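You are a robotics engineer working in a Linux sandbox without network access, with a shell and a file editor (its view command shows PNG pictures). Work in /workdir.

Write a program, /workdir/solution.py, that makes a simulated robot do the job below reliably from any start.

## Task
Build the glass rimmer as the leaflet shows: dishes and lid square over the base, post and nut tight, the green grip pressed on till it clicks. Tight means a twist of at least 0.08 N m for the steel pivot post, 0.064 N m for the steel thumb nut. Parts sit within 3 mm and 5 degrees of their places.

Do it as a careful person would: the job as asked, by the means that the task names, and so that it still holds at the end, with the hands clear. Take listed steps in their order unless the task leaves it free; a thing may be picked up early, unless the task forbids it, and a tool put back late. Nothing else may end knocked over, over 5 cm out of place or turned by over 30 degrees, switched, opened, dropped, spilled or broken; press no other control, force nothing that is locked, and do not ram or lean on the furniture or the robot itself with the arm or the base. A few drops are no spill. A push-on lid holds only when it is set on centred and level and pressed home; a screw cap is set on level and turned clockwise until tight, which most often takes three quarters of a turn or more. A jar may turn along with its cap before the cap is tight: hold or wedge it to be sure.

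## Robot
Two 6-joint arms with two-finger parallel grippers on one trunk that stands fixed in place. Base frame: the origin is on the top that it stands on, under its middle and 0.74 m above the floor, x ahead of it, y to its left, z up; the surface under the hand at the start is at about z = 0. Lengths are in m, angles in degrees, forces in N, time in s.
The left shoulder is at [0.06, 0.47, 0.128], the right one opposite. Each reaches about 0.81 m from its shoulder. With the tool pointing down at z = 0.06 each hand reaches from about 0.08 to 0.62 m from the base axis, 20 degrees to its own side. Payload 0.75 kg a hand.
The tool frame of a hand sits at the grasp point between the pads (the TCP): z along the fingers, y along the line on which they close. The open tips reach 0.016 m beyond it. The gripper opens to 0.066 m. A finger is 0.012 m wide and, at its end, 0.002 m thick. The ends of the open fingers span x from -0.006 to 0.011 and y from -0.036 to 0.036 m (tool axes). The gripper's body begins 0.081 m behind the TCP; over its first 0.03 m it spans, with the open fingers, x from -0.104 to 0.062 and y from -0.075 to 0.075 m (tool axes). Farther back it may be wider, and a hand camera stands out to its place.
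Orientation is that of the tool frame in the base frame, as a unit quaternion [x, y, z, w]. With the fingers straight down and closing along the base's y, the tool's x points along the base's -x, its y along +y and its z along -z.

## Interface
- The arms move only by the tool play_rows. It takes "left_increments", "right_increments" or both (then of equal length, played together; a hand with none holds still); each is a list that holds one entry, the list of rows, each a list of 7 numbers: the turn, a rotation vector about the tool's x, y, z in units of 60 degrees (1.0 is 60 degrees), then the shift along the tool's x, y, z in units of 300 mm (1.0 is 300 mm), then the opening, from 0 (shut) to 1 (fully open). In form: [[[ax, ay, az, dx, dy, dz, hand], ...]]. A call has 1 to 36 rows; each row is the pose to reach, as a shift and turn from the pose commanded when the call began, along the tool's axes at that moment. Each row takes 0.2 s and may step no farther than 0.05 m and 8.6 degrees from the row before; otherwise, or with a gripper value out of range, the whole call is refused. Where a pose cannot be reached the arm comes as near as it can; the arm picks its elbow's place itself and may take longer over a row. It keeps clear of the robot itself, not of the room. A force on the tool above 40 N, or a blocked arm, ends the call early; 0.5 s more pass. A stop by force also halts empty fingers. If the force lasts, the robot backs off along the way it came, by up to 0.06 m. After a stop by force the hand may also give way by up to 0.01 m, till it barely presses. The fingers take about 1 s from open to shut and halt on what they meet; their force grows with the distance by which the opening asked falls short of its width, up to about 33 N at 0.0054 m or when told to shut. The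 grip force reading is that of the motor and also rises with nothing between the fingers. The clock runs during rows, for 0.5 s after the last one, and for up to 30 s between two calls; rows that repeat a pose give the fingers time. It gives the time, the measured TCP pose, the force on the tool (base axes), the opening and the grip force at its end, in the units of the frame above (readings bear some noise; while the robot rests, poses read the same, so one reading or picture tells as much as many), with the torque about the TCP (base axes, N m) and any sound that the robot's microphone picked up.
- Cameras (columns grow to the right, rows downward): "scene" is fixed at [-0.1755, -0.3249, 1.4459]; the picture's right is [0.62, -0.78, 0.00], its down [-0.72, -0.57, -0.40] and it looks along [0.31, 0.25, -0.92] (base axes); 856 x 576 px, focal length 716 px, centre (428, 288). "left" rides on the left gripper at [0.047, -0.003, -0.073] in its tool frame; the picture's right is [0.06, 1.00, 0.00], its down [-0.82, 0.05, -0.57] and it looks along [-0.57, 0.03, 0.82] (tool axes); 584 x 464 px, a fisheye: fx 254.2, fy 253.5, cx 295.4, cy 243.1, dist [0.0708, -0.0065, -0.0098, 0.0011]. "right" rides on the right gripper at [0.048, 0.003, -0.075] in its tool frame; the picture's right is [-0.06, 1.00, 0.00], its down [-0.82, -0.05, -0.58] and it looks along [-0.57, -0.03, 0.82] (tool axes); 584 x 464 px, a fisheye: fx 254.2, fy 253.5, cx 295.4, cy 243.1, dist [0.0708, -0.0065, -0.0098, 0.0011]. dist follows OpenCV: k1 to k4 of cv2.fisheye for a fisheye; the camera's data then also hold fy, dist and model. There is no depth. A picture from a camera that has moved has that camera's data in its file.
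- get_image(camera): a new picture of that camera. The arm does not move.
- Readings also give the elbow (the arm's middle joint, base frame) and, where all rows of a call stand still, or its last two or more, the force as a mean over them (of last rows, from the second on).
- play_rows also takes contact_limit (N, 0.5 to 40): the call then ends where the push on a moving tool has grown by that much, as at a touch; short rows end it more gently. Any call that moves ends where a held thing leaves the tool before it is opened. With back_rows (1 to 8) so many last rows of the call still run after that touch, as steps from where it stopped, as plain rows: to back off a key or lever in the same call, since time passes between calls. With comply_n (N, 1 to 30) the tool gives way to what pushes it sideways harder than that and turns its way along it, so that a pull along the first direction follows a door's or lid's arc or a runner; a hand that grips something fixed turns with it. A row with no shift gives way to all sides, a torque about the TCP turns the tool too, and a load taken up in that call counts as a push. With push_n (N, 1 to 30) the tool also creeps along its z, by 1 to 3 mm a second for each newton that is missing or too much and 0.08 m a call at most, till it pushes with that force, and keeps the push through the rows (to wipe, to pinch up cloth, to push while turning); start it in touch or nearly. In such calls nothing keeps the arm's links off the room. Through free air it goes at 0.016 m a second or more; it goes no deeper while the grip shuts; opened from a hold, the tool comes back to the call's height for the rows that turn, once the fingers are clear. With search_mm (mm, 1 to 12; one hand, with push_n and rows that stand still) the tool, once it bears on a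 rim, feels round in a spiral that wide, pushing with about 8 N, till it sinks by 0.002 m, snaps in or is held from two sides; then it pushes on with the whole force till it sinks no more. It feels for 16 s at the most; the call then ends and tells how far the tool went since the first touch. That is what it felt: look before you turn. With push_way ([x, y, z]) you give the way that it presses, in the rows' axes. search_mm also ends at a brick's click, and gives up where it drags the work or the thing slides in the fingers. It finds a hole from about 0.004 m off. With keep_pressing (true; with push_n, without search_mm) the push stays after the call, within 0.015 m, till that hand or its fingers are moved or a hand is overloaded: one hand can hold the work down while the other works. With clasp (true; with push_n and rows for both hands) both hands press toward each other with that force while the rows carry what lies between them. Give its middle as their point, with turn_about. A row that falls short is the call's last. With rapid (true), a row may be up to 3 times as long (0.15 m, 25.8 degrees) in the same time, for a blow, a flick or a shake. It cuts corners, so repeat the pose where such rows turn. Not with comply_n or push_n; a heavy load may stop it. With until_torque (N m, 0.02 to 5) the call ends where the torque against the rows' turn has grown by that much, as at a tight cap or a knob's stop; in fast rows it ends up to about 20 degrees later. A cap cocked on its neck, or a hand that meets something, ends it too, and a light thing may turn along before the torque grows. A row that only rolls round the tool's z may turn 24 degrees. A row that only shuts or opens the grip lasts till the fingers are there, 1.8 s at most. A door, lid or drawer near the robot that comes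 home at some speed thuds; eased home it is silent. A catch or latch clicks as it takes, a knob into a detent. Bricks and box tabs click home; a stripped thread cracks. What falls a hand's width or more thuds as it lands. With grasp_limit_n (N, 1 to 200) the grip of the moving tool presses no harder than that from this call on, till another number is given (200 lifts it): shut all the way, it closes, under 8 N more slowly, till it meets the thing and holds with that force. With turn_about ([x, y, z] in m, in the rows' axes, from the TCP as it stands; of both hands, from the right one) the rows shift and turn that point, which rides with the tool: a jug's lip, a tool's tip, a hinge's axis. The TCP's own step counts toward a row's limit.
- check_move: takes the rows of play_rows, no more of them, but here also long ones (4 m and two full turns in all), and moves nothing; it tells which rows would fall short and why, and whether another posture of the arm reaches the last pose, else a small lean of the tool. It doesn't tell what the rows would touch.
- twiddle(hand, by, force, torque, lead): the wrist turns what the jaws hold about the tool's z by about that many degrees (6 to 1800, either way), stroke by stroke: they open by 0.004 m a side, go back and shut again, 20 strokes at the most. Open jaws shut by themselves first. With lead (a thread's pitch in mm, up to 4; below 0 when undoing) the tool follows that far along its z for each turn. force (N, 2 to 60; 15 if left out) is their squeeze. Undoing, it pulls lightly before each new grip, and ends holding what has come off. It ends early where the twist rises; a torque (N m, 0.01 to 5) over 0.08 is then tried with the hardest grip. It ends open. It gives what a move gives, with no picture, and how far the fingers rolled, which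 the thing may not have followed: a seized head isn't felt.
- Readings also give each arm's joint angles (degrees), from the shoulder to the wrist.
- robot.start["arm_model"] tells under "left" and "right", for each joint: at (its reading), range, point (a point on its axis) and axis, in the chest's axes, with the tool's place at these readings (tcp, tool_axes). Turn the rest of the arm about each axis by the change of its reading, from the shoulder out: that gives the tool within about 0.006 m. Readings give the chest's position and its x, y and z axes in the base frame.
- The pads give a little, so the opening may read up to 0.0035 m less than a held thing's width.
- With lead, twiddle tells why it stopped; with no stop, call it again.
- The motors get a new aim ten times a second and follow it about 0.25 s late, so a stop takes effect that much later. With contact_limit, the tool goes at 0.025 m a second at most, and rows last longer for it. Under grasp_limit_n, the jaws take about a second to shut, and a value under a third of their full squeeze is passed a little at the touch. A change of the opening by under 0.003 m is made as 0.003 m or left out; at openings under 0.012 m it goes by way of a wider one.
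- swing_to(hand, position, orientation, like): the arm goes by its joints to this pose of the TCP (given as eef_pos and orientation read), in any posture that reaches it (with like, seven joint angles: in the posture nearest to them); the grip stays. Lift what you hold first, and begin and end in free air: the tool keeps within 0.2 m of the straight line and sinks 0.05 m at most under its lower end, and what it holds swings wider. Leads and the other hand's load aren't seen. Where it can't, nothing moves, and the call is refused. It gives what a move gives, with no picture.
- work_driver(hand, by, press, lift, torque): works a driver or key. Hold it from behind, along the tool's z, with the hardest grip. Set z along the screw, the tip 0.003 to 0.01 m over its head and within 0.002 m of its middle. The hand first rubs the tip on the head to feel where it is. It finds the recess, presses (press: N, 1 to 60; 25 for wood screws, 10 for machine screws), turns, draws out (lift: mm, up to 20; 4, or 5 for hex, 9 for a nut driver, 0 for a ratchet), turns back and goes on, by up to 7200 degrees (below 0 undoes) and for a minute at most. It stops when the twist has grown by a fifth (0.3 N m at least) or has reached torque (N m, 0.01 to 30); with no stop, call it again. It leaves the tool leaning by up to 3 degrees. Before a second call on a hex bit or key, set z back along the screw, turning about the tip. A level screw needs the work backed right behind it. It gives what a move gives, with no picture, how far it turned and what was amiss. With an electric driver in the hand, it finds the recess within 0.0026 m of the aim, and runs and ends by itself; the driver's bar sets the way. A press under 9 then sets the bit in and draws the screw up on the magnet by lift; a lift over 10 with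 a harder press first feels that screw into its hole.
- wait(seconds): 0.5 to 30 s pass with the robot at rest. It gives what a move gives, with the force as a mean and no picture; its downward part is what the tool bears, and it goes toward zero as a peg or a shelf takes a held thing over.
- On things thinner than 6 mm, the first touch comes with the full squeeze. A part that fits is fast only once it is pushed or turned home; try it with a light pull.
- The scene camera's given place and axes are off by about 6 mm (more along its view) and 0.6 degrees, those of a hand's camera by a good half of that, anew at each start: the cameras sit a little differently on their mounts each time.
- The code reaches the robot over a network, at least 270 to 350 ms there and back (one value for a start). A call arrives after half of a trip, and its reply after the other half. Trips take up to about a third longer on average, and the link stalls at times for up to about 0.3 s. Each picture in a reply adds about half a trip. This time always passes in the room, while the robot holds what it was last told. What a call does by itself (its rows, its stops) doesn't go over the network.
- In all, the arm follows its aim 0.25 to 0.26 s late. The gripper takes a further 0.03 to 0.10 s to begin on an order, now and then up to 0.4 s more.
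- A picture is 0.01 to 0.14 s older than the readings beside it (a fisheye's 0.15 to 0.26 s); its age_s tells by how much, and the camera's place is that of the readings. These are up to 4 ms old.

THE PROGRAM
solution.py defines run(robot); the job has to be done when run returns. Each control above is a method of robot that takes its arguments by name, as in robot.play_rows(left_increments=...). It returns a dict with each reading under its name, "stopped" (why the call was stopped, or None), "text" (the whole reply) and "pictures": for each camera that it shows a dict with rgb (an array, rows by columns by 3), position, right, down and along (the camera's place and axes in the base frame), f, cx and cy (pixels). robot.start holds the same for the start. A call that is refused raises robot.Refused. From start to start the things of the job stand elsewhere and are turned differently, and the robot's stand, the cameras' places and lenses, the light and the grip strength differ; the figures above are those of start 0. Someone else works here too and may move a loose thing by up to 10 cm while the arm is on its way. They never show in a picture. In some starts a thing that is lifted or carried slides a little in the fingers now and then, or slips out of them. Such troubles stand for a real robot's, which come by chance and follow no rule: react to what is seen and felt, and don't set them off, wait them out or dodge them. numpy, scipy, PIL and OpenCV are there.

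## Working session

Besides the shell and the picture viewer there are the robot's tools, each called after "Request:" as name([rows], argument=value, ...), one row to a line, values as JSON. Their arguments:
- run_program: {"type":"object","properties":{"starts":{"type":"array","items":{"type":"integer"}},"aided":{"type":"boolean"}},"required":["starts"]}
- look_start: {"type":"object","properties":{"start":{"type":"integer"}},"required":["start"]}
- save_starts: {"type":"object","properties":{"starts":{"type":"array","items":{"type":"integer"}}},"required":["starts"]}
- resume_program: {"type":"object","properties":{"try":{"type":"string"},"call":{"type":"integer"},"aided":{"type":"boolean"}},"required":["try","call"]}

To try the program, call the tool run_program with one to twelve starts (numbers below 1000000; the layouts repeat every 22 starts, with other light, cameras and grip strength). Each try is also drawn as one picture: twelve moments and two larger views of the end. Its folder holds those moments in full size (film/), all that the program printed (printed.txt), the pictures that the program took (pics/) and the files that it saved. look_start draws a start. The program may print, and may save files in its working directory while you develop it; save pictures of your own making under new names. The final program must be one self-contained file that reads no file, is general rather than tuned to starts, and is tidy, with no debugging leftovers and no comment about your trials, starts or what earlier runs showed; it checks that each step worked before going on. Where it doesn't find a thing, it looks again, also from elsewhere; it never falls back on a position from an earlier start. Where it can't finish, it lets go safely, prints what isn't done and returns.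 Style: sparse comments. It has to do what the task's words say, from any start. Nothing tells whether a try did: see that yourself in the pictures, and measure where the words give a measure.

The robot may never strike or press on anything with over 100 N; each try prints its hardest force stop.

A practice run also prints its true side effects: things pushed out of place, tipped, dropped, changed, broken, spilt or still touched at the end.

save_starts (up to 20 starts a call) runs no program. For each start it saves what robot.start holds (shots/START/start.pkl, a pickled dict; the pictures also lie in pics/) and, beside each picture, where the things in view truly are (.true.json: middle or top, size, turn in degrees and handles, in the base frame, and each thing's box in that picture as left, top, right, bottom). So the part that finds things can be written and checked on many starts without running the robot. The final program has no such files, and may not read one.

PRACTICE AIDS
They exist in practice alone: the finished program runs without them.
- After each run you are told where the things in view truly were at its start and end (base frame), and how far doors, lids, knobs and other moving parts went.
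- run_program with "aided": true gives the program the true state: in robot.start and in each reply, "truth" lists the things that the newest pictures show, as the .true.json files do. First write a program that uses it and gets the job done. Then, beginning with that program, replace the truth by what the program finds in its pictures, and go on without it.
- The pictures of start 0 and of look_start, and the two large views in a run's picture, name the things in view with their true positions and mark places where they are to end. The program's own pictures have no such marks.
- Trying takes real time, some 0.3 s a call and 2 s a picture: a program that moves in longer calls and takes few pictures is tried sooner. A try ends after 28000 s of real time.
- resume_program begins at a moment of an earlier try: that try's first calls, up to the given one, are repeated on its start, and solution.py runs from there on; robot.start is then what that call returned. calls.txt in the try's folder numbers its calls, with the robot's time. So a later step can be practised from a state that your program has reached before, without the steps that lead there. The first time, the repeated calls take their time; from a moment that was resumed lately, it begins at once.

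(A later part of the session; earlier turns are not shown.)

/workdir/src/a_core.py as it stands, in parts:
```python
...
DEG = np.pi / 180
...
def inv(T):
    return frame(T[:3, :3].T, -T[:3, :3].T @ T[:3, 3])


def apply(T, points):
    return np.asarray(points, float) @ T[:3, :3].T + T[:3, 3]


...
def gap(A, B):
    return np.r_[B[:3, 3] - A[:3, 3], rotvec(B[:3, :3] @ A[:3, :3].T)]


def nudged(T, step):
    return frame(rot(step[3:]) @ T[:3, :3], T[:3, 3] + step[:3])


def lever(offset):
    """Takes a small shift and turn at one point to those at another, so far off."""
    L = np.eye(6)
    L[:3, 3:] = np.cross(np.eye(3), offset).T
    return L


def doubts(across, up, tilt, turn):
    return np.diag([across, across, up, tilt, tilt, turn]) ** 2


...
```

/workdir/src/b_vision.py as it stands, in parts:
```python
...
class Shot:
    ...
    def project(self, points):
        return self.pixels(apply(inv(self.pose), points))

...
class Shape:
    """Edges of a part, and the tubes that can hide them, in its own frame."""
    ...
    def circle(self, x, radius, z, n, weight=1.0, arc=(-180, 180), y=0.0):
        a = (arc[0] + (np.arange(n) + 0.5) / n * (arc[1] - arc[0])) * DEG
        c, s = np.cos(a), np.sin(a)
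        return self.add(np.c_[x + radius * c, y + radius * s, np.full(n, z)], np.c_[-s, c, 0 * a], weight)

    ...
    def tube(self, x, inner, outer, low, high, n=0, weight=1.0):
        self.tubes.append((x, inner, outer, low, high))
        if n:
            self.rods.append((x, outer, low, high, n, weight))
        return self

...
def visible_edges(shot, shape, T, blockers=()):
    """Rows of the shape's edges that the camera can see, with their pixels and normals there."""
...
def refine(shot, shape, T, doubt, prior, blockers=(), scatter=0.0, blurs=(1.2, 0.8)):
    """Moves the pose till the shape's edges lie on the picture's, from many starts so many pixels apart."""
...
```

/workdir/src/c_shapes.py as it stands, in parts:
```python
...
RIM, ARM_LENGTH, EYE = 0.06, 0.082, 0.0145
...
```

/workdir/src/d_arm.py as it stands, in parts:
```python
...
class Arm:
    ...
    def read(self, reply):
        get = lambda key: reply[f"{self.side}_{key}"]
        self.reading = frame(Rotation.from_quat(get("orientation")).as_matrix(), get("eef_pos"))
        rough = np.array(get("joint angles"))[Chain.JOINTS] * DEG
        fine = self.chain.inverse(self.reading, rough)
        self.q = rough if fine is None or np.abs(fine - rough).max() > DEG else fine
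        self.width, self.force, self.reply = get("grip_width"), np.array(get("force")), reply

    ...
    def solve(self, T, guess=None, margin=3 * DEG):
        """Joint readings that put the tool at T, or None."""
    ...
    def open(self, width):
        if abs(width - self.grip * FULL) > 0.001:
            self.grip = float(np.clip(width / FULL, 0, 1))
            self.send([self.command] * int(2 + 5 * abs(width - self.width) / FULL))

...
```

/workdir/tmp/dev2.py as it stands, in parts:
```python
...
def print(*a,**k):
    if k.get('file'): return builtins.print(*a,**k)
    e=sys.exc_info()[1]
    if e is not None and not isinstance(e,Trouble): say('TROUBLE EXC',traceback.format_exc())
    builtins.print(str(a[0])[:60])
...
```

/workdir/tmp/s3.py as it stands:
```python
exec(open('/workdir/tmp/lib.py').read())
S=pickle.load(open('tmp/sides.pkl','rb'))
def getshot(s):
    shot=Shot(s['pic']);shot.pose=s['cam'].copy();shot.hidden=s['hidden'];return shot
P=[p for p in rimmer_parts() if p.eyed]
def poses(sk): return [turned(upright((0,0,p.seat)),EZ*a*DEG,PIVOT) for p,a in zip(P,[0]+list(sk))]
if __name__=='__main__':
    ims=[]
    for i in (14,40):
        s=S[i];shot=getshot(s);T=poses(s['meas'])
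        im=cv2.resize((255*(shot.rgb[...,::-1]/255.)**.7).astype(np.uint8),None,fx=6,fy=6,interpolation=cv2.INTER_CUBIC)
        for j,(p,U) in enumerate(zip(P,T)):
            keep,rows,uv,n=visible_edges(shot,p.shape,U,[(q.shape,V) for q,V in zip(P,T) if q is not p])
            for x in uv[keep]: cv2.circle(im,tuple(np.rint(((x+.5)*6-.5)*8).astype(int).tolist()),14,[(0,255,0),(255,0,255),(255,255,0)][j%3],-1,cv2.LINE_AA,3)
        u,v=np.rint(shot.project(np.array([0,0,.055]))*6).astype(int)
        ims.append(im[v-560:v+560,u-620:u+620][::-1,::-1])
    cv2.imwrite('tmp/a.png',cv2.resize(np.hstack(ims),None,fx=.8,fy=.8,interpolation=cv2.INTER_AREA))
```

View /workdir/tmp/a.png

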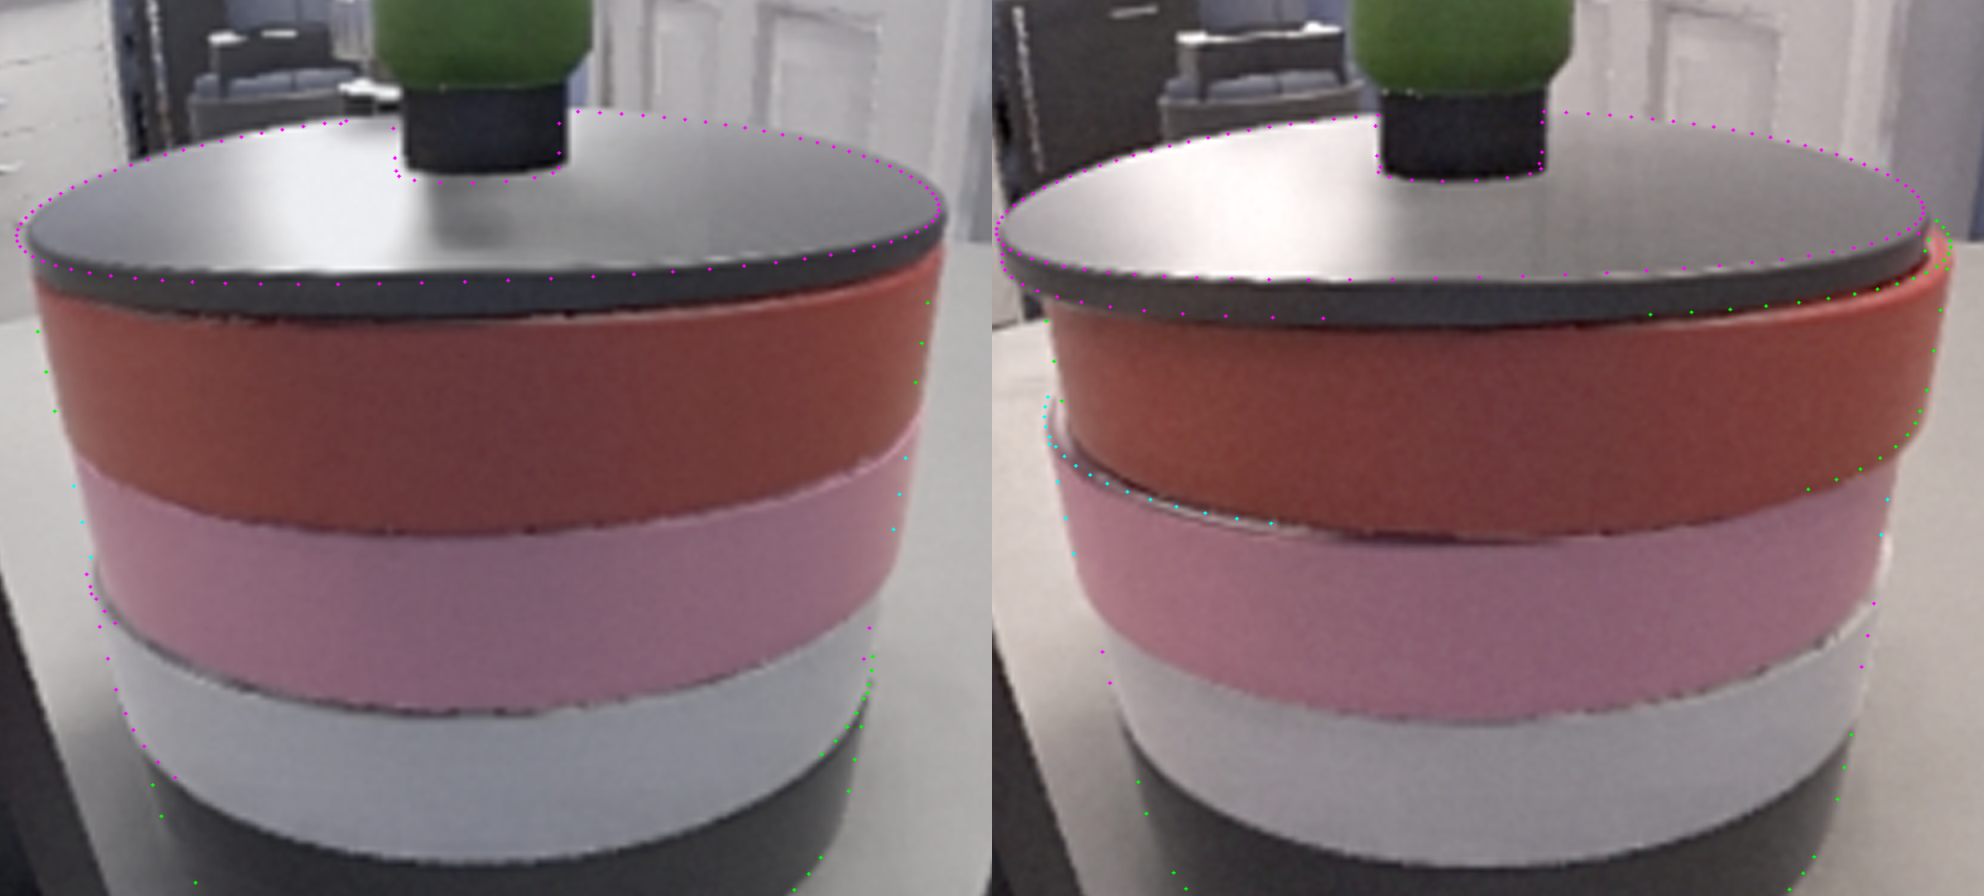

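```bash
cd /workdir && cat > tmp/s4.py <<'E'
exec(open('/workdir/tmp/s3.py').read().split("if __name__")[0])
def profile(p,o):
    if p.kind=='lid':
        s=Shape().tube(0,0,RIM,0,0.004).tube(0,0,0.0108,0.004,0.016,5)
        return s.circle(0,RIM-o['r'],0.004-o['r'],120).circle(0,RIM-o['r'],o['z'],120)
    s=Shape().tube(0,0,RIM,0.001,p.height-0.003,o['n'])
    return s.circle(0,RIM-o['r'],o['z'],120,1 if p.kind!='base' else o['wb'])
def joint(shot,T,o):
    shapes=[profile(p,o) for p in P];T0=[t.copy() for t in T];x=np.zeros(14)
    prior=np.linalg.inv(np.diag(np.r_[[.004]*3,[1.5*DEG]*2,1e-4,[o['play'],.004]*4]**2))
    def links():
        for k,U in enumerate(T0):
            H=np.zeros((6,14));H[:,:6]=lever(U[:3,3]-T0[0][:3,3])
            if k: H[:2,4+2*k:6+2*k]=np.eye(2)
            yield H
    for scatter in o['its']:
        A,b=prior.copy(),np.zeros(14);sc=[]
        for shape,U,H in zip(shapes,T0,links()):
            now=nudged(U,H@x);d=doubts(.001,.001,.7*DEG,1e-4)*(1 if scatter else o['tight'])
            fit=refine(shot,shape,now,d,now,(),scatter)
            info,ev=fit.information,fit.information@gap(U,fit.pose)+fit.pull
            soft=np.linalg.inv(np.eye(6)+info@doubts(*o['floor']))
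            A+=H.T@soft@info@H;b+=H.T@soft@ev;sc.append(fit.score)
        x=np.linalg.solve(A,b)
    return x,[nudged(U,H@x) for U,H in zip(T0,links())],shapes,sc,np.sqrt(np.diag(np.linalg.inv(A)))
O=dict(r=.0003,z=.0003,n=14,wb=1,play=.0005,its=(1.5,0,0),tight=.1,floor=(.0001,.0002,.1*DEG,0))
def evaluate(o,verbose=False):
    E=[];M=[]
    for s in S:
        shot=getshot(s);T=poses(s['meas']);x,U,shapes,sc,sd=joint(shot,T,o)
        y=np.array([apply(inv(U[0]),u[:3,3])[1] for u in U[1:]])*1e3
        E.append(y-s['true'][:,1]*1e3);M.append(y)
        if verbose: print(s['run'],s['n'],np.round(y,1),'err',np.round(E[-1],1),'old',np.round(-np.array(s['meas'])*DEG*82-s['true'][:,1]*1e3,1),'tilt',np.round(x[3:5]/DEG,1),np.round(np.array(sc)*100))
    E=np.array(E);M=np.array(M)
    same=[M[i+1]-M[i] for i in range(len(S)-1) if S[i]['run']==S[i+1]['run'] and np.abs(S[i]['true']-S[i+1]['true']).max()<2e-4]
    return f'mean {np.round(E.mean(0)*100)} sd {np.round(E.std(0)*100)} max {np.round(np.abs(E).max(0)*100)} repeat {np.round(np.std(same,0)*71)} {len(same)} formal {np.round(sd[7::2]*1e5)} roll {sd[3]/DEG:.2f}'
if __name__=='__main__':
    old=np.array([-np.array(s['meas'])*DEG*82-s['true'][:,1]*1e3 for s in S]);print('old',np.round(old.mean(0)*100),np.round(old.std(0)*100),np.round(np.abs(old).max(0)*100))
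    print(evaluate(O,True))
E
time python tmp/s4.py
```

```text
old [50. 33. 32. 43.] [74. 61. 62. 80.] [237. 174. 193. 270.]
035_start14 832 [-0.2  0.4  1.4  0.9] err [ 0.4 -0.3  0.7  0.2] old [ 0.6 -0.4  0.2 -0.4] tilt [ 0.2 -0.3] [69. 62. 73. 76. 62.]
035_start18 868 [-0.1 -0.8 -0.4 -1.5] err [ 0.5  0.7  0.1 -0. ] old [0.3 0.7 0.2 1.4] tilt [-0.2 -0.5] [63. 62. 65. 77. 61.]
035_start21 799 [ 0.6 -0.2  0.5  0.3] err [ 0.8  0.   0.  -0.5] old [ 0.8  0.2 -0.2 -0.5] tilt [-0.1  0.1] [68. 62. 63. 79. 61.]
038_start44 1031 [0.2 1.5 1.9 2.9] err [0.7 0.5 0.9 0.9] old [1.1 0.1 0.1 0.3] tilt [ 0.1 -0.9] [61. 55. 65. 76. 60.]
038_start44 1046 [0.1 1.3 1.6 2.3] err [0.6 0.3 0.5 0.3] old [ 1.1  0.1  0.1 -0. ] tilt [ 0. -1.] [61. 54. 66. 74. 60.]
038_start44 1061 [0.2 1.4 0.2 1.1] err [0.7 0.3 0.7 0. ] old [ 1.1  0.4  0.5 -0.5] tilt [ 0.1 -1. ] [62. 56. 66. 66. 60.]
038_start47 978 [-0.4  2.   0.3 -0.7] err [1.1 0.  0.6 0.9] old [1.5 0.6 1.1 2.7] tilt [-0.2 -0.5] [65. 63. 74. 71. 65.]
038_start47 994 [-0.5  1.5 -0.1 -1.2] err [1.  0.5 0.2 0.4] old [2.4 1.3 0.8 1. ] tilt [-0.1 -0.4] [66. 60. 73. 69. 65.]
038_start47 1010 [-0.6 -0.9 -2.5 -3.4] err [0.9 0.3 0.3 0.3] old [0.9 0.7 0.5 1.2] tilt [-0.  -0.4] [67. 61. 65. 74. 65.]
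038_start47 1027 [-0.5 -0.9 -0.6 -1.9] err [1.  0.3 0.9 0.6] old [1.2 0.4 1.  0.5] tilt [-0.1 -0.4] [66. 62. 66. 75. 64.]
038_start47 1042 [-0.4 -0.9 -0.3 -1.4] err [1.1 0.3 1.  0.2] old [ 0.7  0.1  0.7 -0.7] tilt [-0.1 -0.3] [67. 60. 69. 77. 65.]
038_start47 1059 [-0.5 -0.8  1.5  0.5] err [1.  0.5 0.2 0.5] old [-0.2 -0.5 -0.7  1.4] tilt [-0.2 -0.5] [65. 61. 71. 80. 66.]
038_start47 1079 [ 0.2 -0.3  2.2  1.2] err [ 0.7  0.   1.  -0.1] old [-0.6 -0.6  0.4 -1. ] tilt [-0.  -0.2] [67. 60. 67. 79. 65.]
038_start47 1095 [ 0.  -0.3  1.  -0. ] err [ 0.6  0.   0.7 -0. ] old [-0.  -0.3  0.3 -0.9] tilt [-0.1 -0.4] [68. 60. 70. 79. 65.]
038_start48 997 [ 1.3 -0.3  0.1 -0.1] err [1.4 0.7 1.2 1.2] old [1.8 1.6 1.9 2.5] tilt [ 0.  -0.2] [65. 64. 65. 78. 63.]
038_start48 1012 [ 0.5 -1.2 -0.7 -0.9] err [0.9 1.2 0.7 0.4] old [-0.2  0.7  0.2  0.2] tilt [-0.  -0.2] [64. 67. 66. 79. 59.]
038_start48 1028 [0.6 0.2 0.6 0.3] err [1.  1.3 0.6 0.4] old [1.  1.4 0.6 0.9] tilt [-0.1 -0.3] [68. 61. 66. 79. 61.]
038_start53 890 [-0.7  0.2 -1.2  0.9] err [ 0.6 -0.6 -0.1  0.4] old [ 0.7 -0.8 -0.6 -0.2] tilt [ 0.3 -0.3] [71. 63. 71. 67. 65.]
038_start53 904 [-0.8  0.3 -1.3  0.8] err [ 0.5 -0.6 -0.1  0.3] old [ 0.2 -0.5 -0.6 -0.2] tilt [ 0.3 -0.4] [68. 64. 70. 69. 64.]
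038_start53 921 [-0.8  0.2  0.   2. ] err [ 0.5 -0.6  0.4 -0.1] old [-0.7 -0.8 -0.2 -0.4] tilt [ 0.2 -0.3] [70. 62. 71. 68. 63.]
038_start53 939 [0.7 1.8 1.6 3.5] err [-0.1 -0.2 -0.1  0.1] old [ 0.3 -0.3 -0.6 -0.2] tilt [ 0.3 -0.3] [70. 62. 70. 66. 64.]
038_start53 955 [0.7 1.8 1.8 3.4] err [-0.2 -0.2  0.1  0. ] old [-0.8 -0.3 -0.3 -0.2] tilt [ 0.6 -0.3] [69. 63. 71. 69. 63.]
038_start53 970 [ 0.6 -0.3 -0.6  0.7] err [-0.2  0.1 -0.2 -0.1] old [-0.5 -0.2 -0.5 -0.2] tilt [ 0.4 -0.4] [69. 65. 64. 72. 64.]
040_start103 1070 [0.  0.5 0.  0.4] err [1.2 0.6 1.1 0.7] old [0.6 0.4 1.1 1.5] tilt [-0.2 -1.1] [56. 60. 68. 66. 56.]
040_start104 1051 [-0.5 -0.4  0.2  3.9] err [ 0.5  0.6  0.2 -0. ] old [0.7 1.  0.3 0.7] tilt [-0.4 -0.4] [62. 59. 67. 75. 57.]
040_start104 1065 [-0.3 -0.2  0.4  3.1] err [0.7 0.8 0.4 0.5] old [-0.7 -0.1 -0.8 -0. ] tilt [-0.4 -0.6] [61. 58. 67. 76. 60.]
040_start104 1082 [0.  0.1 0.6 3.4] err [1.1 0.1 0.6 0.8] old [1.  0.  0.6 0.8] tilt [-0.3 -0.5] [61. 56. 68. 77. 62.]
040_start104 1096 [-0.  -0.  -0.6 -0.1] err [ 1.  -0.   0.7 -0.1] old [ 0.4  0.   0.5 -0.3] tilt [-0.3 -0.5] [61. 57. 68. 68. 61.]
040_start105 1043 [0.3 1.  1.7 4.3] err [0.8 0.6 1.  0.8] old [ 0.2  0.1  0.2 -0.1] tilt [ 0.1 -0.2] [62. 59. 71. 77. 60.]
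040_start105 1059 [0.5 1.  1.7 1.7] err [1.  0.6 1.  0.7] old [1.1 0.1 0.2 0.4] tilt [ 0.2 -0.2] [64. 59. 68. 76. 57.]
040_start89 849 [0.9 0.5 0.9 0.8] err [0.6 0.5 0.3 0.5] old [0.5 0.6 0.5 0.8] tilt [ 0.  -0.4] [69. 61. 71. 72. 60.]
040_start90 847 [1.3 1.2 1.5 1.7] err [0.2 1.1 0.4 0.5] old [-0.9  0.7 -0.  -0. ] tilt [ 0.1 -0.2] [66. 62. 71. 79. 64.]
040_start93 842 [1.  1.6 0.1 2.6] err [ 0.4 -0.2  0.6  0.3] old [ 1.1 -0.1  0.8  0.6] tilt [ 0.1 -0.8] [62. 67. 75. 72. 50.]
040_start93 856 [ 0.9  1.4 -0.1  2.4] err [ 0.3 -0.4  0.4  0.1] old [ 0.5 -0.3  0.5  0.3] tilt [-0.2 -0.7] [67. 64. 74. 71. 52.]
040_start93 870 [ 0.7  1.2 -0.3  1.1] err [ 0.1 -0.5  0.2  0.4] old [ 0.3 -0.6 -0.1  0.1] tilt [-0.2 -0.7] [64. 63. 74. 72. 54.]
040_start95 1054 [-0.4 -0.   1.1  1.5] err [0.4 0.8 0.6 0.8] old [0.2 0.8 0.4 1. ] tilt [ 0.4 -0.9] [60. 59. 71. 78. 53.]
040_start95 1069 [-0.4  0.   1.1  1.7] err [0.4 0.8 0.7 1. ] old [0.5 1.1 0.7 1.3] tilt [ 0.4 -0.8] [61. 57. 71. 76. 57.]
040_start95 1084 [-0.4  0.  -0.2  0.1] err [0.4 0.8 0.6 0.7] old [0.2 0.8 0.2 1.4] tilt [ 0.4 -0.7] [59. 56. 67. 72. 56.]
040_start96 958 [ 0.3  0.3  0.3 -0.2] err [0.8 0.9 0.9 0.3] old [0.9 0.9 0.9 0.9] tilt [ 0.  -0.1] [66. 60. 73. 77. 61.]
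040_start99 985 [ 0.1  1.6 -1.2  2.8] err [1.  0.9 0.4 0.9] old [ 1.5  0.8  0.1 -0.2] tilt [ 0.6 -0.5] [69. 61. 73. 70. 63.]
040_start99 999 [ 0.2  1.5 -1.1  3.2] err [1.1 0.9 0.5 1.3] old [1.5 0.8 0.1 0.9] tilt [ 0.5 -0.5] [68. 59. 69. 68. 62.]
040_start99 1014 [ 0.2  1.6 -1.2  0.5] err [1.1 0.9 0.4 0.8] old [ 1.2  0.8 -0.2  0.6] tilt [ 0.5 -0.5] [68. 61. 70. 72. 63.]
040_start99 1031 [-0.1  1.5 -0.6  1. ] err [0.8 0.9 1.  1. ] old [1.5 0.5 0.7 0.6] tilt [ 0.5 -0.5] [69. 61. 74. 72. 62.]
047_start114 1133 [-2.3 -2.4 -4.  -3.9] err [0.6 0.2 0.1 0. ] old [ 0.8  0.5  0.6 -0.4] tilt [-0.4 -1.2] [61. 61. 73. 71. 50.]
047_start114 1152 [-0.7 -0.9 -2.5 -2.3] err [ 0.6 -0.7  0.3  0.3] old [ 0.6 -0.1  0.9  0.2] tilt [-0.5 -1.2] [60. 58. 74. 72. 53.]
047_start114 1169 [-0.8 -0.6  0.2  0. ] err [ 0.5 -0.4  0.4  0.1] old [ 0.6 -0.4  0.6 -0.4] tilt [-0.2 -0.4] [62. 60. 71. 79. 59.]
047_start117 954 [0.  0.1 0.6 0.8] err [-0.  -0.2 -0.1  0.1] old [-0.7 -0.3 -0.1  0.1] tilt [ 0.2 -0.6] [65. 61. 74. 80. 62.]
047_start119 993 [ 0.4 -0.7 -0.4 -0.4] err [ 0.8  0.7  1.  -0. ] old [-0.3  0.3  0.5 -0.6] tilt [-0.1 -0.2] [68. 67. 64. 80. 61.]
047_start122 1109 [0.7 2.6 1.1 3.3] err [ 0.9 -0.1  1.3  0.9] old [ 1.3  0.6 -0.5  0.5] tilt [ 0.3 -0.8] [59. 57. 50. 64. 57.]
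047_start122 1126 [ 0.3  2.  -0.5  1.7] err [0.5 0.4 0.9 0.2] old [ 1.   0.3 -1.1 -0.4] tilt [ 0.3 -0.8] [60. 57. 53. 69. 58.]
047_start122 1142 [ 0.4 -0.5 -2.8 -0.6] err [0.5 0.5 1.1 0.7] old [-0.8  0.5 -0.4  0.5] tilt [ 0.2 -1. ] [60. 58. 61. 67. 55.]
047_start122 1159 [ 0.6  0.1 -1.5  1.4] err [0.8 1.1 0.7 1. ] old [-0.8  0.5 -0.4  0.7] tilt [ 0.5 -0.8] [60. 58. 58. 58. 57.]
047_start122 1173 [ 0.4 -0.4  1.1  3.9] err [0.6 0.6 0.8 0.7] old [-1.1  0.2 -0.9 -0.2] tilt [ 0.6 -0.8] [59. 57. 58. 59. 56.]
047_start122 1189 [ 0.6 -0.2  0.4  0.5] err [0.8 0.8 1.  1. ] old [0.  0.2 0.5 0.5] tilt [ 0.4 -0.8] [60. 57. 58. 64. 56.]
047_start123 1146 [-0.5 -0.   0.2  0.8] err [0.3 0.7 0.9 0.1] old [0.9 1.2 1.2 0.7] tilt [-0.  -0.2] [62. 60. 68. 76. 62.]
047_start126 975 [ 1.2  2.3 -0.1  1.7] err [0.3 0.3 1.2 1. ] old [1.3 0.5 1.3 0.6] tilt [ 0.1 -0.5] [65. 63. 73. 70. 62.]
047_start126 991 [1.4 2.5 0.2 1.6] err [0.6 0.5 1.5 0.9] old [0.7 0.7 1.2 1.3] tilt [ 0.2 -0.3] [67. 64. 71. 72. 60.]
047_start126 1005 [ 1.5 -0.3 -2.3 -1. ] err [0.6 1.1 1.4 0.9] old [0.5 1.7 1.9 1.8] tilt [ 0.2 -0.4] [66. 65. 64. 73. 60.]
047_start126 1020 [ 1.2 -0.5  0.1  1.7] err [0.3 1.  0.6 0.9] old [0.5 1.2 0.8 1.3] tilt [-0.  -0.3] [66. 64. 65. 78. 62.]
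047_start126 1035 [ 1.2 -0.5 -0.4  0.6] err [0.4 1.  1.1 0.8] old [0.7 1.5 1.5 1. ] tilt [ 0.2 -0.3] [66. 67. 67. 76. 63.]
047_start126 1051 [-0.8 -2.8 -2.6 -1.4] err [1.1 1.4 1.1 1.5] old [0.1 1.1 0.5 0.8] tilt [ 0.  -0.9] [66. 62. 64. 72. 55.]
047_start126 1068 [-0.  -1.3 -1.3 -0.2] err [0.6 0.3 0.2 1.3] old [1.2 0.8 0.7 1.5] tilt [-0.2 -0.7] [65. 63. 63. 77. 57.]
047_start129 1074 [1.9 1.4 1.  1.2] err [-0.1  0.4 -0.1  0.2] old [-0.3  0.4  0.4  1. ] tilt [-0.2 -0.5] [65. 60. 65. 77. 63.]
047_start129 1090 [1.4 0.7 0.3 0.5] err [ 0.7  1.   0.5 -0.2] old [-0.4  0.6  0.1 -1.1] tilt [-0.2 -0.5] [65. 62. 64. 73. 62.]
047_start130 1400 [1.5 2.1 2.7 6.6] err [ 0.3 -0.5  0.1  0.4] old [ 0.8 -0.5  0.  -0.1] tilt [-0.2 -0.4] [68. 62. 69. 80. 59.]
047_start130 1415 [1.6 2.1 2.8 4. ] err [ 0.3 -0.4  0.2  0.1] old [ 1.4 -0.1  0.6  1.8] tilt [-0.1 -0.4] [67. 65. 65. 78. 64.]
047_start130 1430 [-0.7 -0.4  0.2  0.4] err [ 0.8 -0.3  0.3  0.2] old [ 0.6 -0.6 -0.1 -0.2] tilt [ 0.1 -0.4] [69. 59. 66. 78. 61.]
mean [63. 37. 57. 46.] sd [35. 53. 41. 42.] max [142. 139. 149. 150.] repeat [ 9.  9. 14. 20.] 7 formal [27. 26. 28. 30.] roll 0.12
real	0m4.115s
user	0m3.815s
sys	0m0.146s
```

```bash
cd /workdir && cat > tmp/s5.py <<'E'
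exec(open('/workdir/tmp/s4.py').read().split("if __name__")[0])
for ch in ({},dict(wb=0),dict(wb=.3),dict(r=0,z=0),dict(r=.0005,z=.0005),dict(n=28),dict(play=.001),dict(its=(1.5,)),dict(its=(2,1,0,0)),dict(floor=(0,0,0,0)),dict(floor=(.0002,.0004,.2*DEG,0))):
    print(ch,evaluate({**O,**ch}),flush=True)
ims=[]
for i in (14,23,40,50,56,30):
    s=S[i];shot=getshot(s);x,U,shapes,sc,sd=joint(shot,poses(s['meas']),O);k=9
    im=cv2.resize((255*(shot.rgb[...,::-1]/255.)**.55).astype(np.uint8),None,fx=k,fy=k,interpolation=cv2.INTER_CUBIC)
    for j,(p,V) in enumerate(zip(shapes,U)):
        keep,rows,uv,n=visible_edges(shot,p,V)
        for x in uv[keep][::2]: cv2.circle(im,tuple(np.rint(((x+.5)*k-.5)*8).astype(int).tolist()),14,[(0,255,0),(255,0,255),(255,255,0)][j%3],-1,cv2.LINE_AA,3)
    row=[]
    for y in (.058,-.058):
        u,v=np.rint(shot.project(np.array([-.02,y,.02]))*k).astype(int)
        row.append(im[v-230:v+230,u-150:u+150][::-1,::-1])
    ims.append(np.hstack(row))
cv2.imwrite('tmp/a.png',np.vstack([np.hstack(ims[:3]),np.hstack(ims[3:])]))
E
python tmp/s5.py
```

```text
Traceback (most recent call last):
  File "/workdir/tmp/s5.py", line 1, in <module>
    exec(open('/workdir/tmp/s4.py').read().split("if __name__")[0])
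    ~~~~^^^^^^^^^^^^^^^^^^^^^^^^^^^^^^^^^^^^^^^^^^^^^^^^^^^^^^^^^^^
  File "<string>", line 1
    exec(open('/workdir/tmp/s3.py').read().split("
                                                 ^
SyntaxError: unterminated string literal (detected at line 1)
```

View /workdir/tmp/a.png

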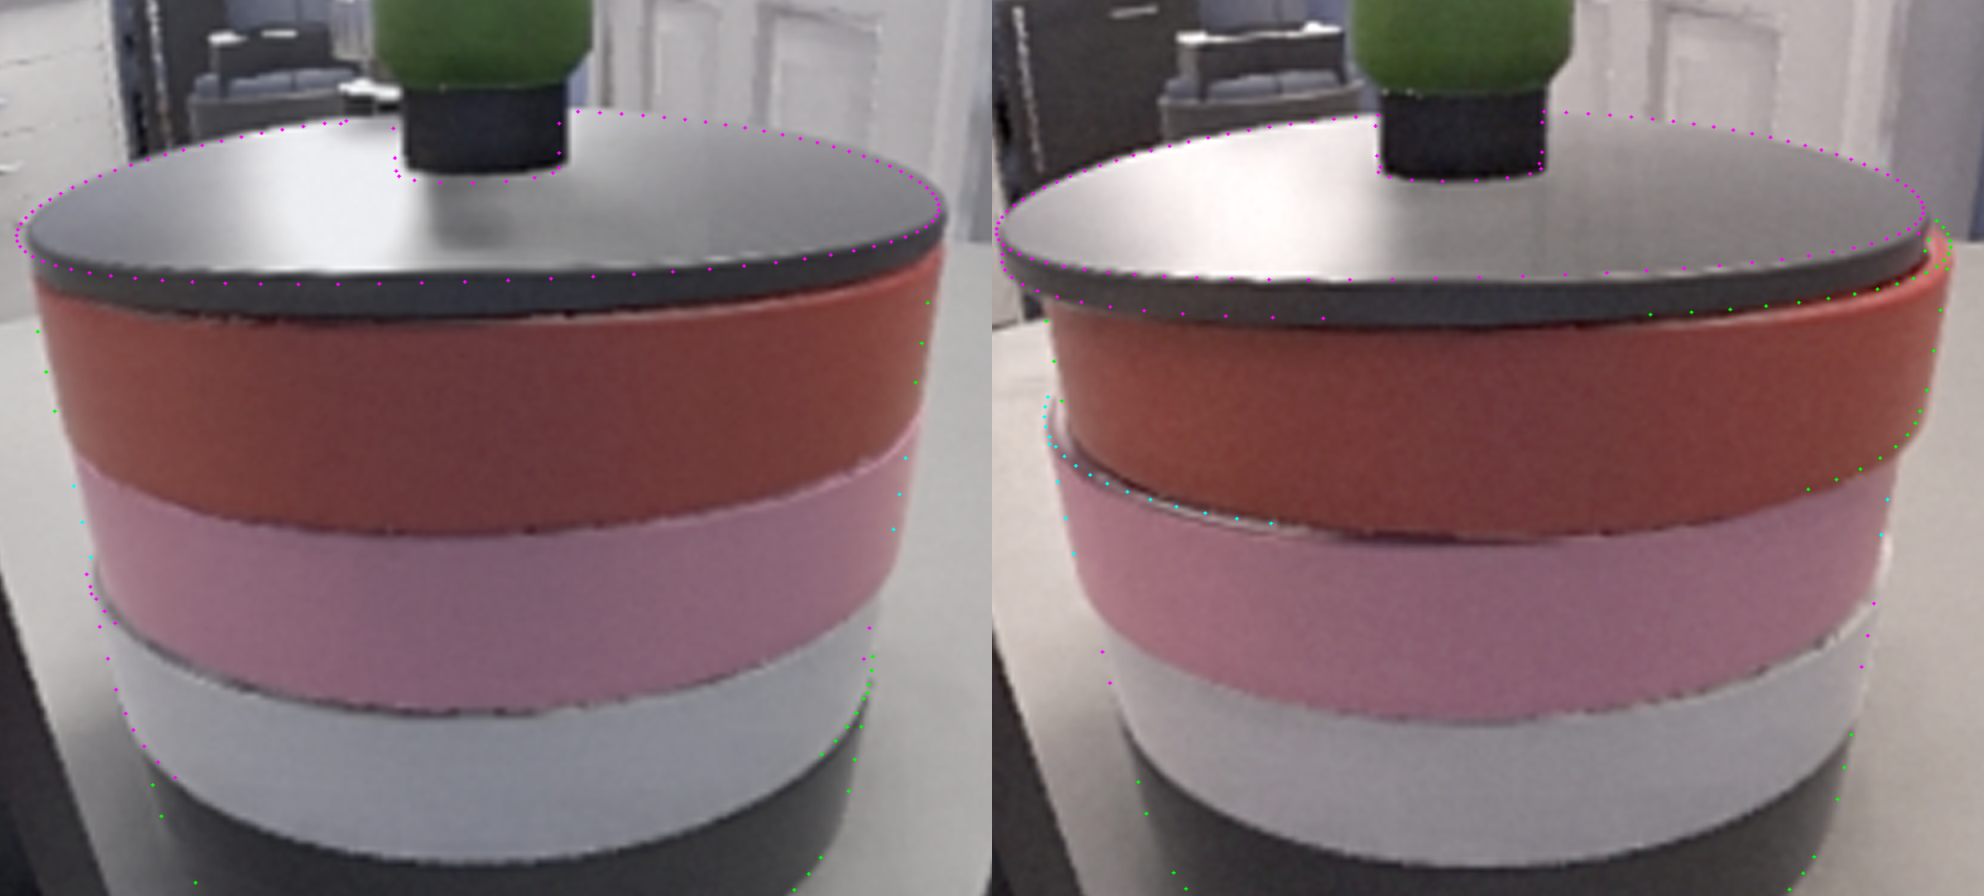

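```bash
cd /workdir && python - <<'E'
a=open('tmp/s3.py').read().split("if __name__")[0]
b=open('tmp/s4.py').read().split("\n",1)[1].split("if __name__")[0]
open('tmp/slib.py','w').write(a+b)
s=open('tmp/s5.py').read().split("\n",1)[1]
open('tmp/s5.py','w').write("exec(open('/workdir/tmp/slib.py').read())\n"+s)
E
python tmp/s5.py
```

```text
{} mean [63. 37. 57. 46.] sd [35. 53. 41. 42.] max [142. 139. 149. 150.] repeat [ 9.  9. 14. 20.] 7 formal [27. 26. 28. 30.] roll 0.12
{'wb': 0} mean [65. 41. 62. 55.] sd [36. 53. 43. 44.] max [135. 138. 139. 149.] repeat [ 8.  8. 13. 18.] 7 formal [30. 29. 31. 33.] roll 0.12
{'wb': 0.3} mean [66. 40. 61. 52.] sd [35. 54. 42. 42.] max [142. 141. 148. 150.] repeat [ 9.  8. 14. 19.] 7 formal [29. 28. 29. 31.] roll 0.12
{'r': 0, 'z': 0} mean [59. 37. 55. 46.] sd [33. 52. 41. 41.] max [142. 159. 154. 140.] repeat [10.  9. 12. 21.] 7 formal [26. 25. 27. 29.] roll 0.12Traceback (most recent call last):
  File "/workdir/tmp/s5.py", line 3, in <module>
    print(ch,evaluate({**O,**ch}),flush=True)
             ~~~~~~~~^^^^^^^^^^^^
  File "<string>", line 35, in evaluate
  File "<string>", line 26, in joint
ValueError: matmul: Input operand 0 does not have enough dimensions (has 0, gufunc core with signature (n?,k),(k,m?)->(n?,m?) requires 1)
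```

View /workdir/tmp/a.png

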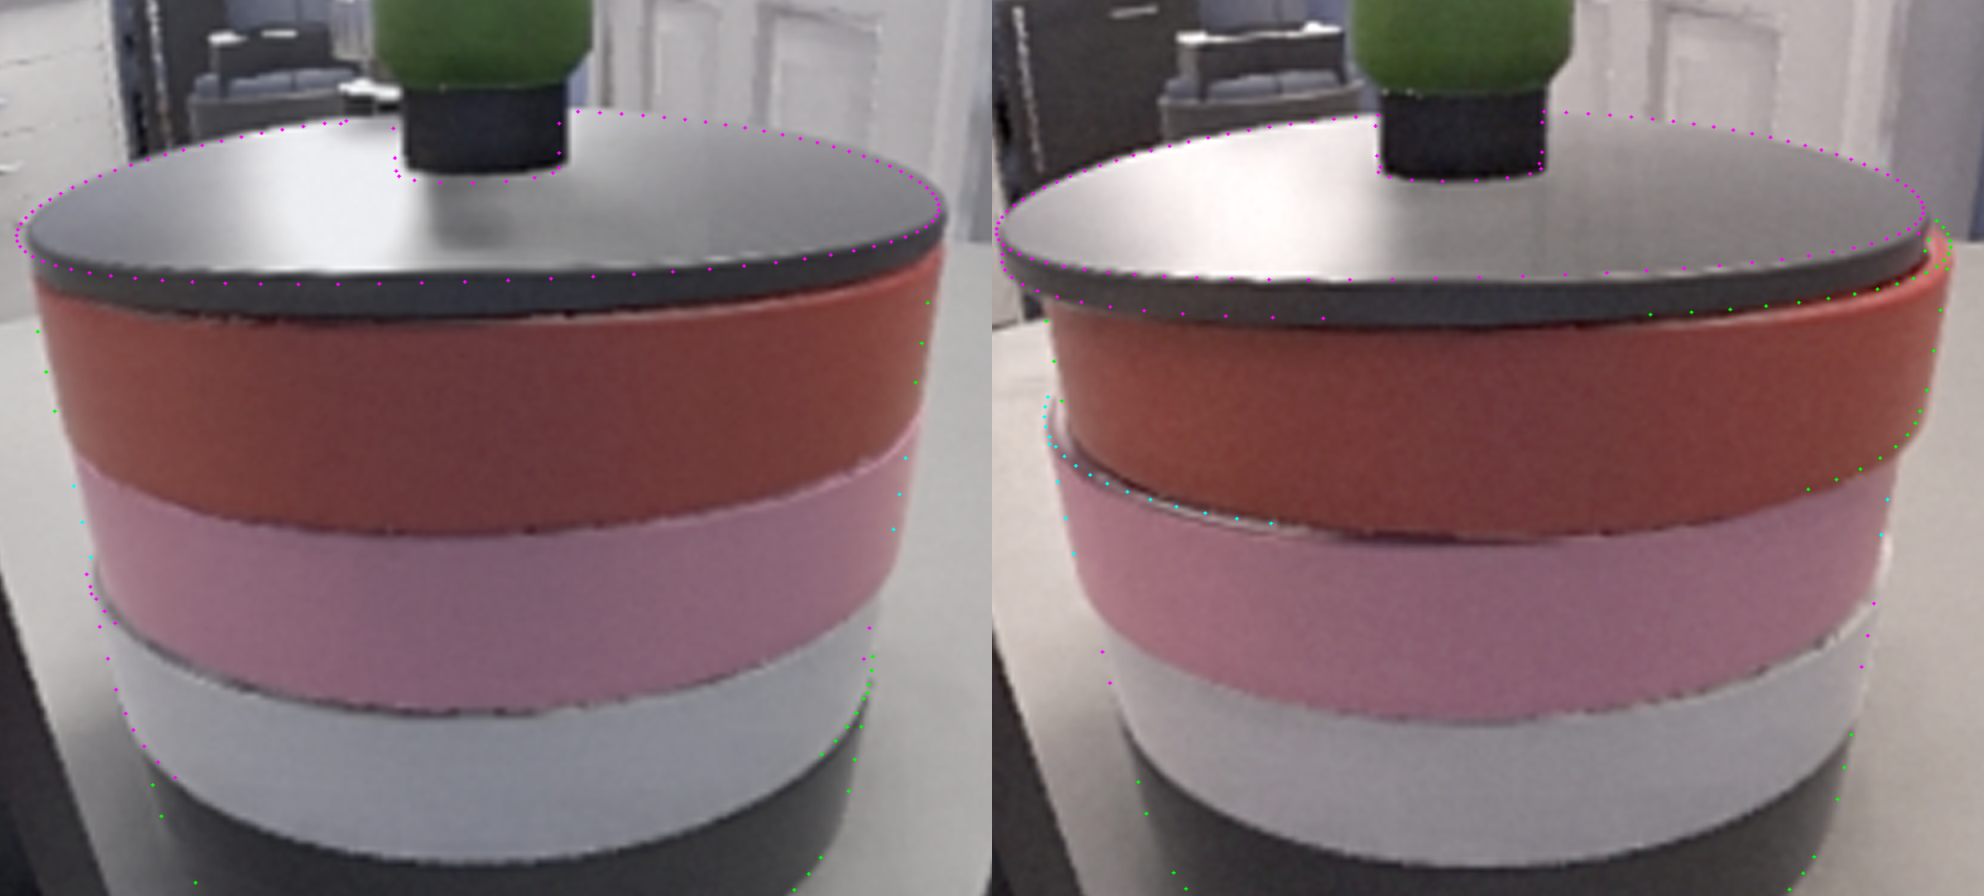

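```bash
cd /workdir && sed -i 's/for ch in ({},dict(wb=0),dict(wb=.3),dict(r=0,z=0),dict(r=.0005,z=.0005),/for ch in (/' tmp/s5.py && python tmp/s5.py
```

```text
{'n': 28} mean [69. 39. 56. 52.] sd [35. 53. 41. 43.] max [139. 142. 147. 153.] repeat [10.  7. 13. 20.] 7 formal [24. 23. 25. 28.] roll 0.12
{'play': 0.001} mean [63. 40. 59. 45.] sd [34. 56. 43. 42.] max [145. 155. 156. 133.] repeat [ 9.  9. 14. 20.] 7 formal [27. 26. 28. 30.] roll 0.12
{'its': (1.5,)} mean [62. 37. 53. 38.] sd [36. 55. 41. 40.] max [133. 164. 146. 110.] repeat [ 8. 10. 14. 19.] 7 formal [27. 26. 28. 30.] roll 0.12
{'its': (2, 1, 0, 0)} mean [62. 35. 57. 47.] sd [35. 53. 43. 42.] max [141. 140. 148. 149.] repeat [ 9.  9. 14. 21.] 7 formal [27. 26. 28. 30.] roll 0.12
{'floor': (0, 0, 0, 0)} mean [60. 46. 69. 43.] sd [35. 60. 44. 44.] max [143. 158. 162. 123.] repeat [11. 13. 17. 22.] 7 formal [23. 21. 22. 25.] roll 0.09
{'floor': (0.0002, 0.0004, 0.003490658503988659, 0)} mean [62. 30. 44. 47.] sd [35. 52. 41. 42.] max [133. 143. 139. 154.] repeat [ 7.  6. 13. 17.] 7 formal [37. 37. 39. 41.] roll 0.16
```

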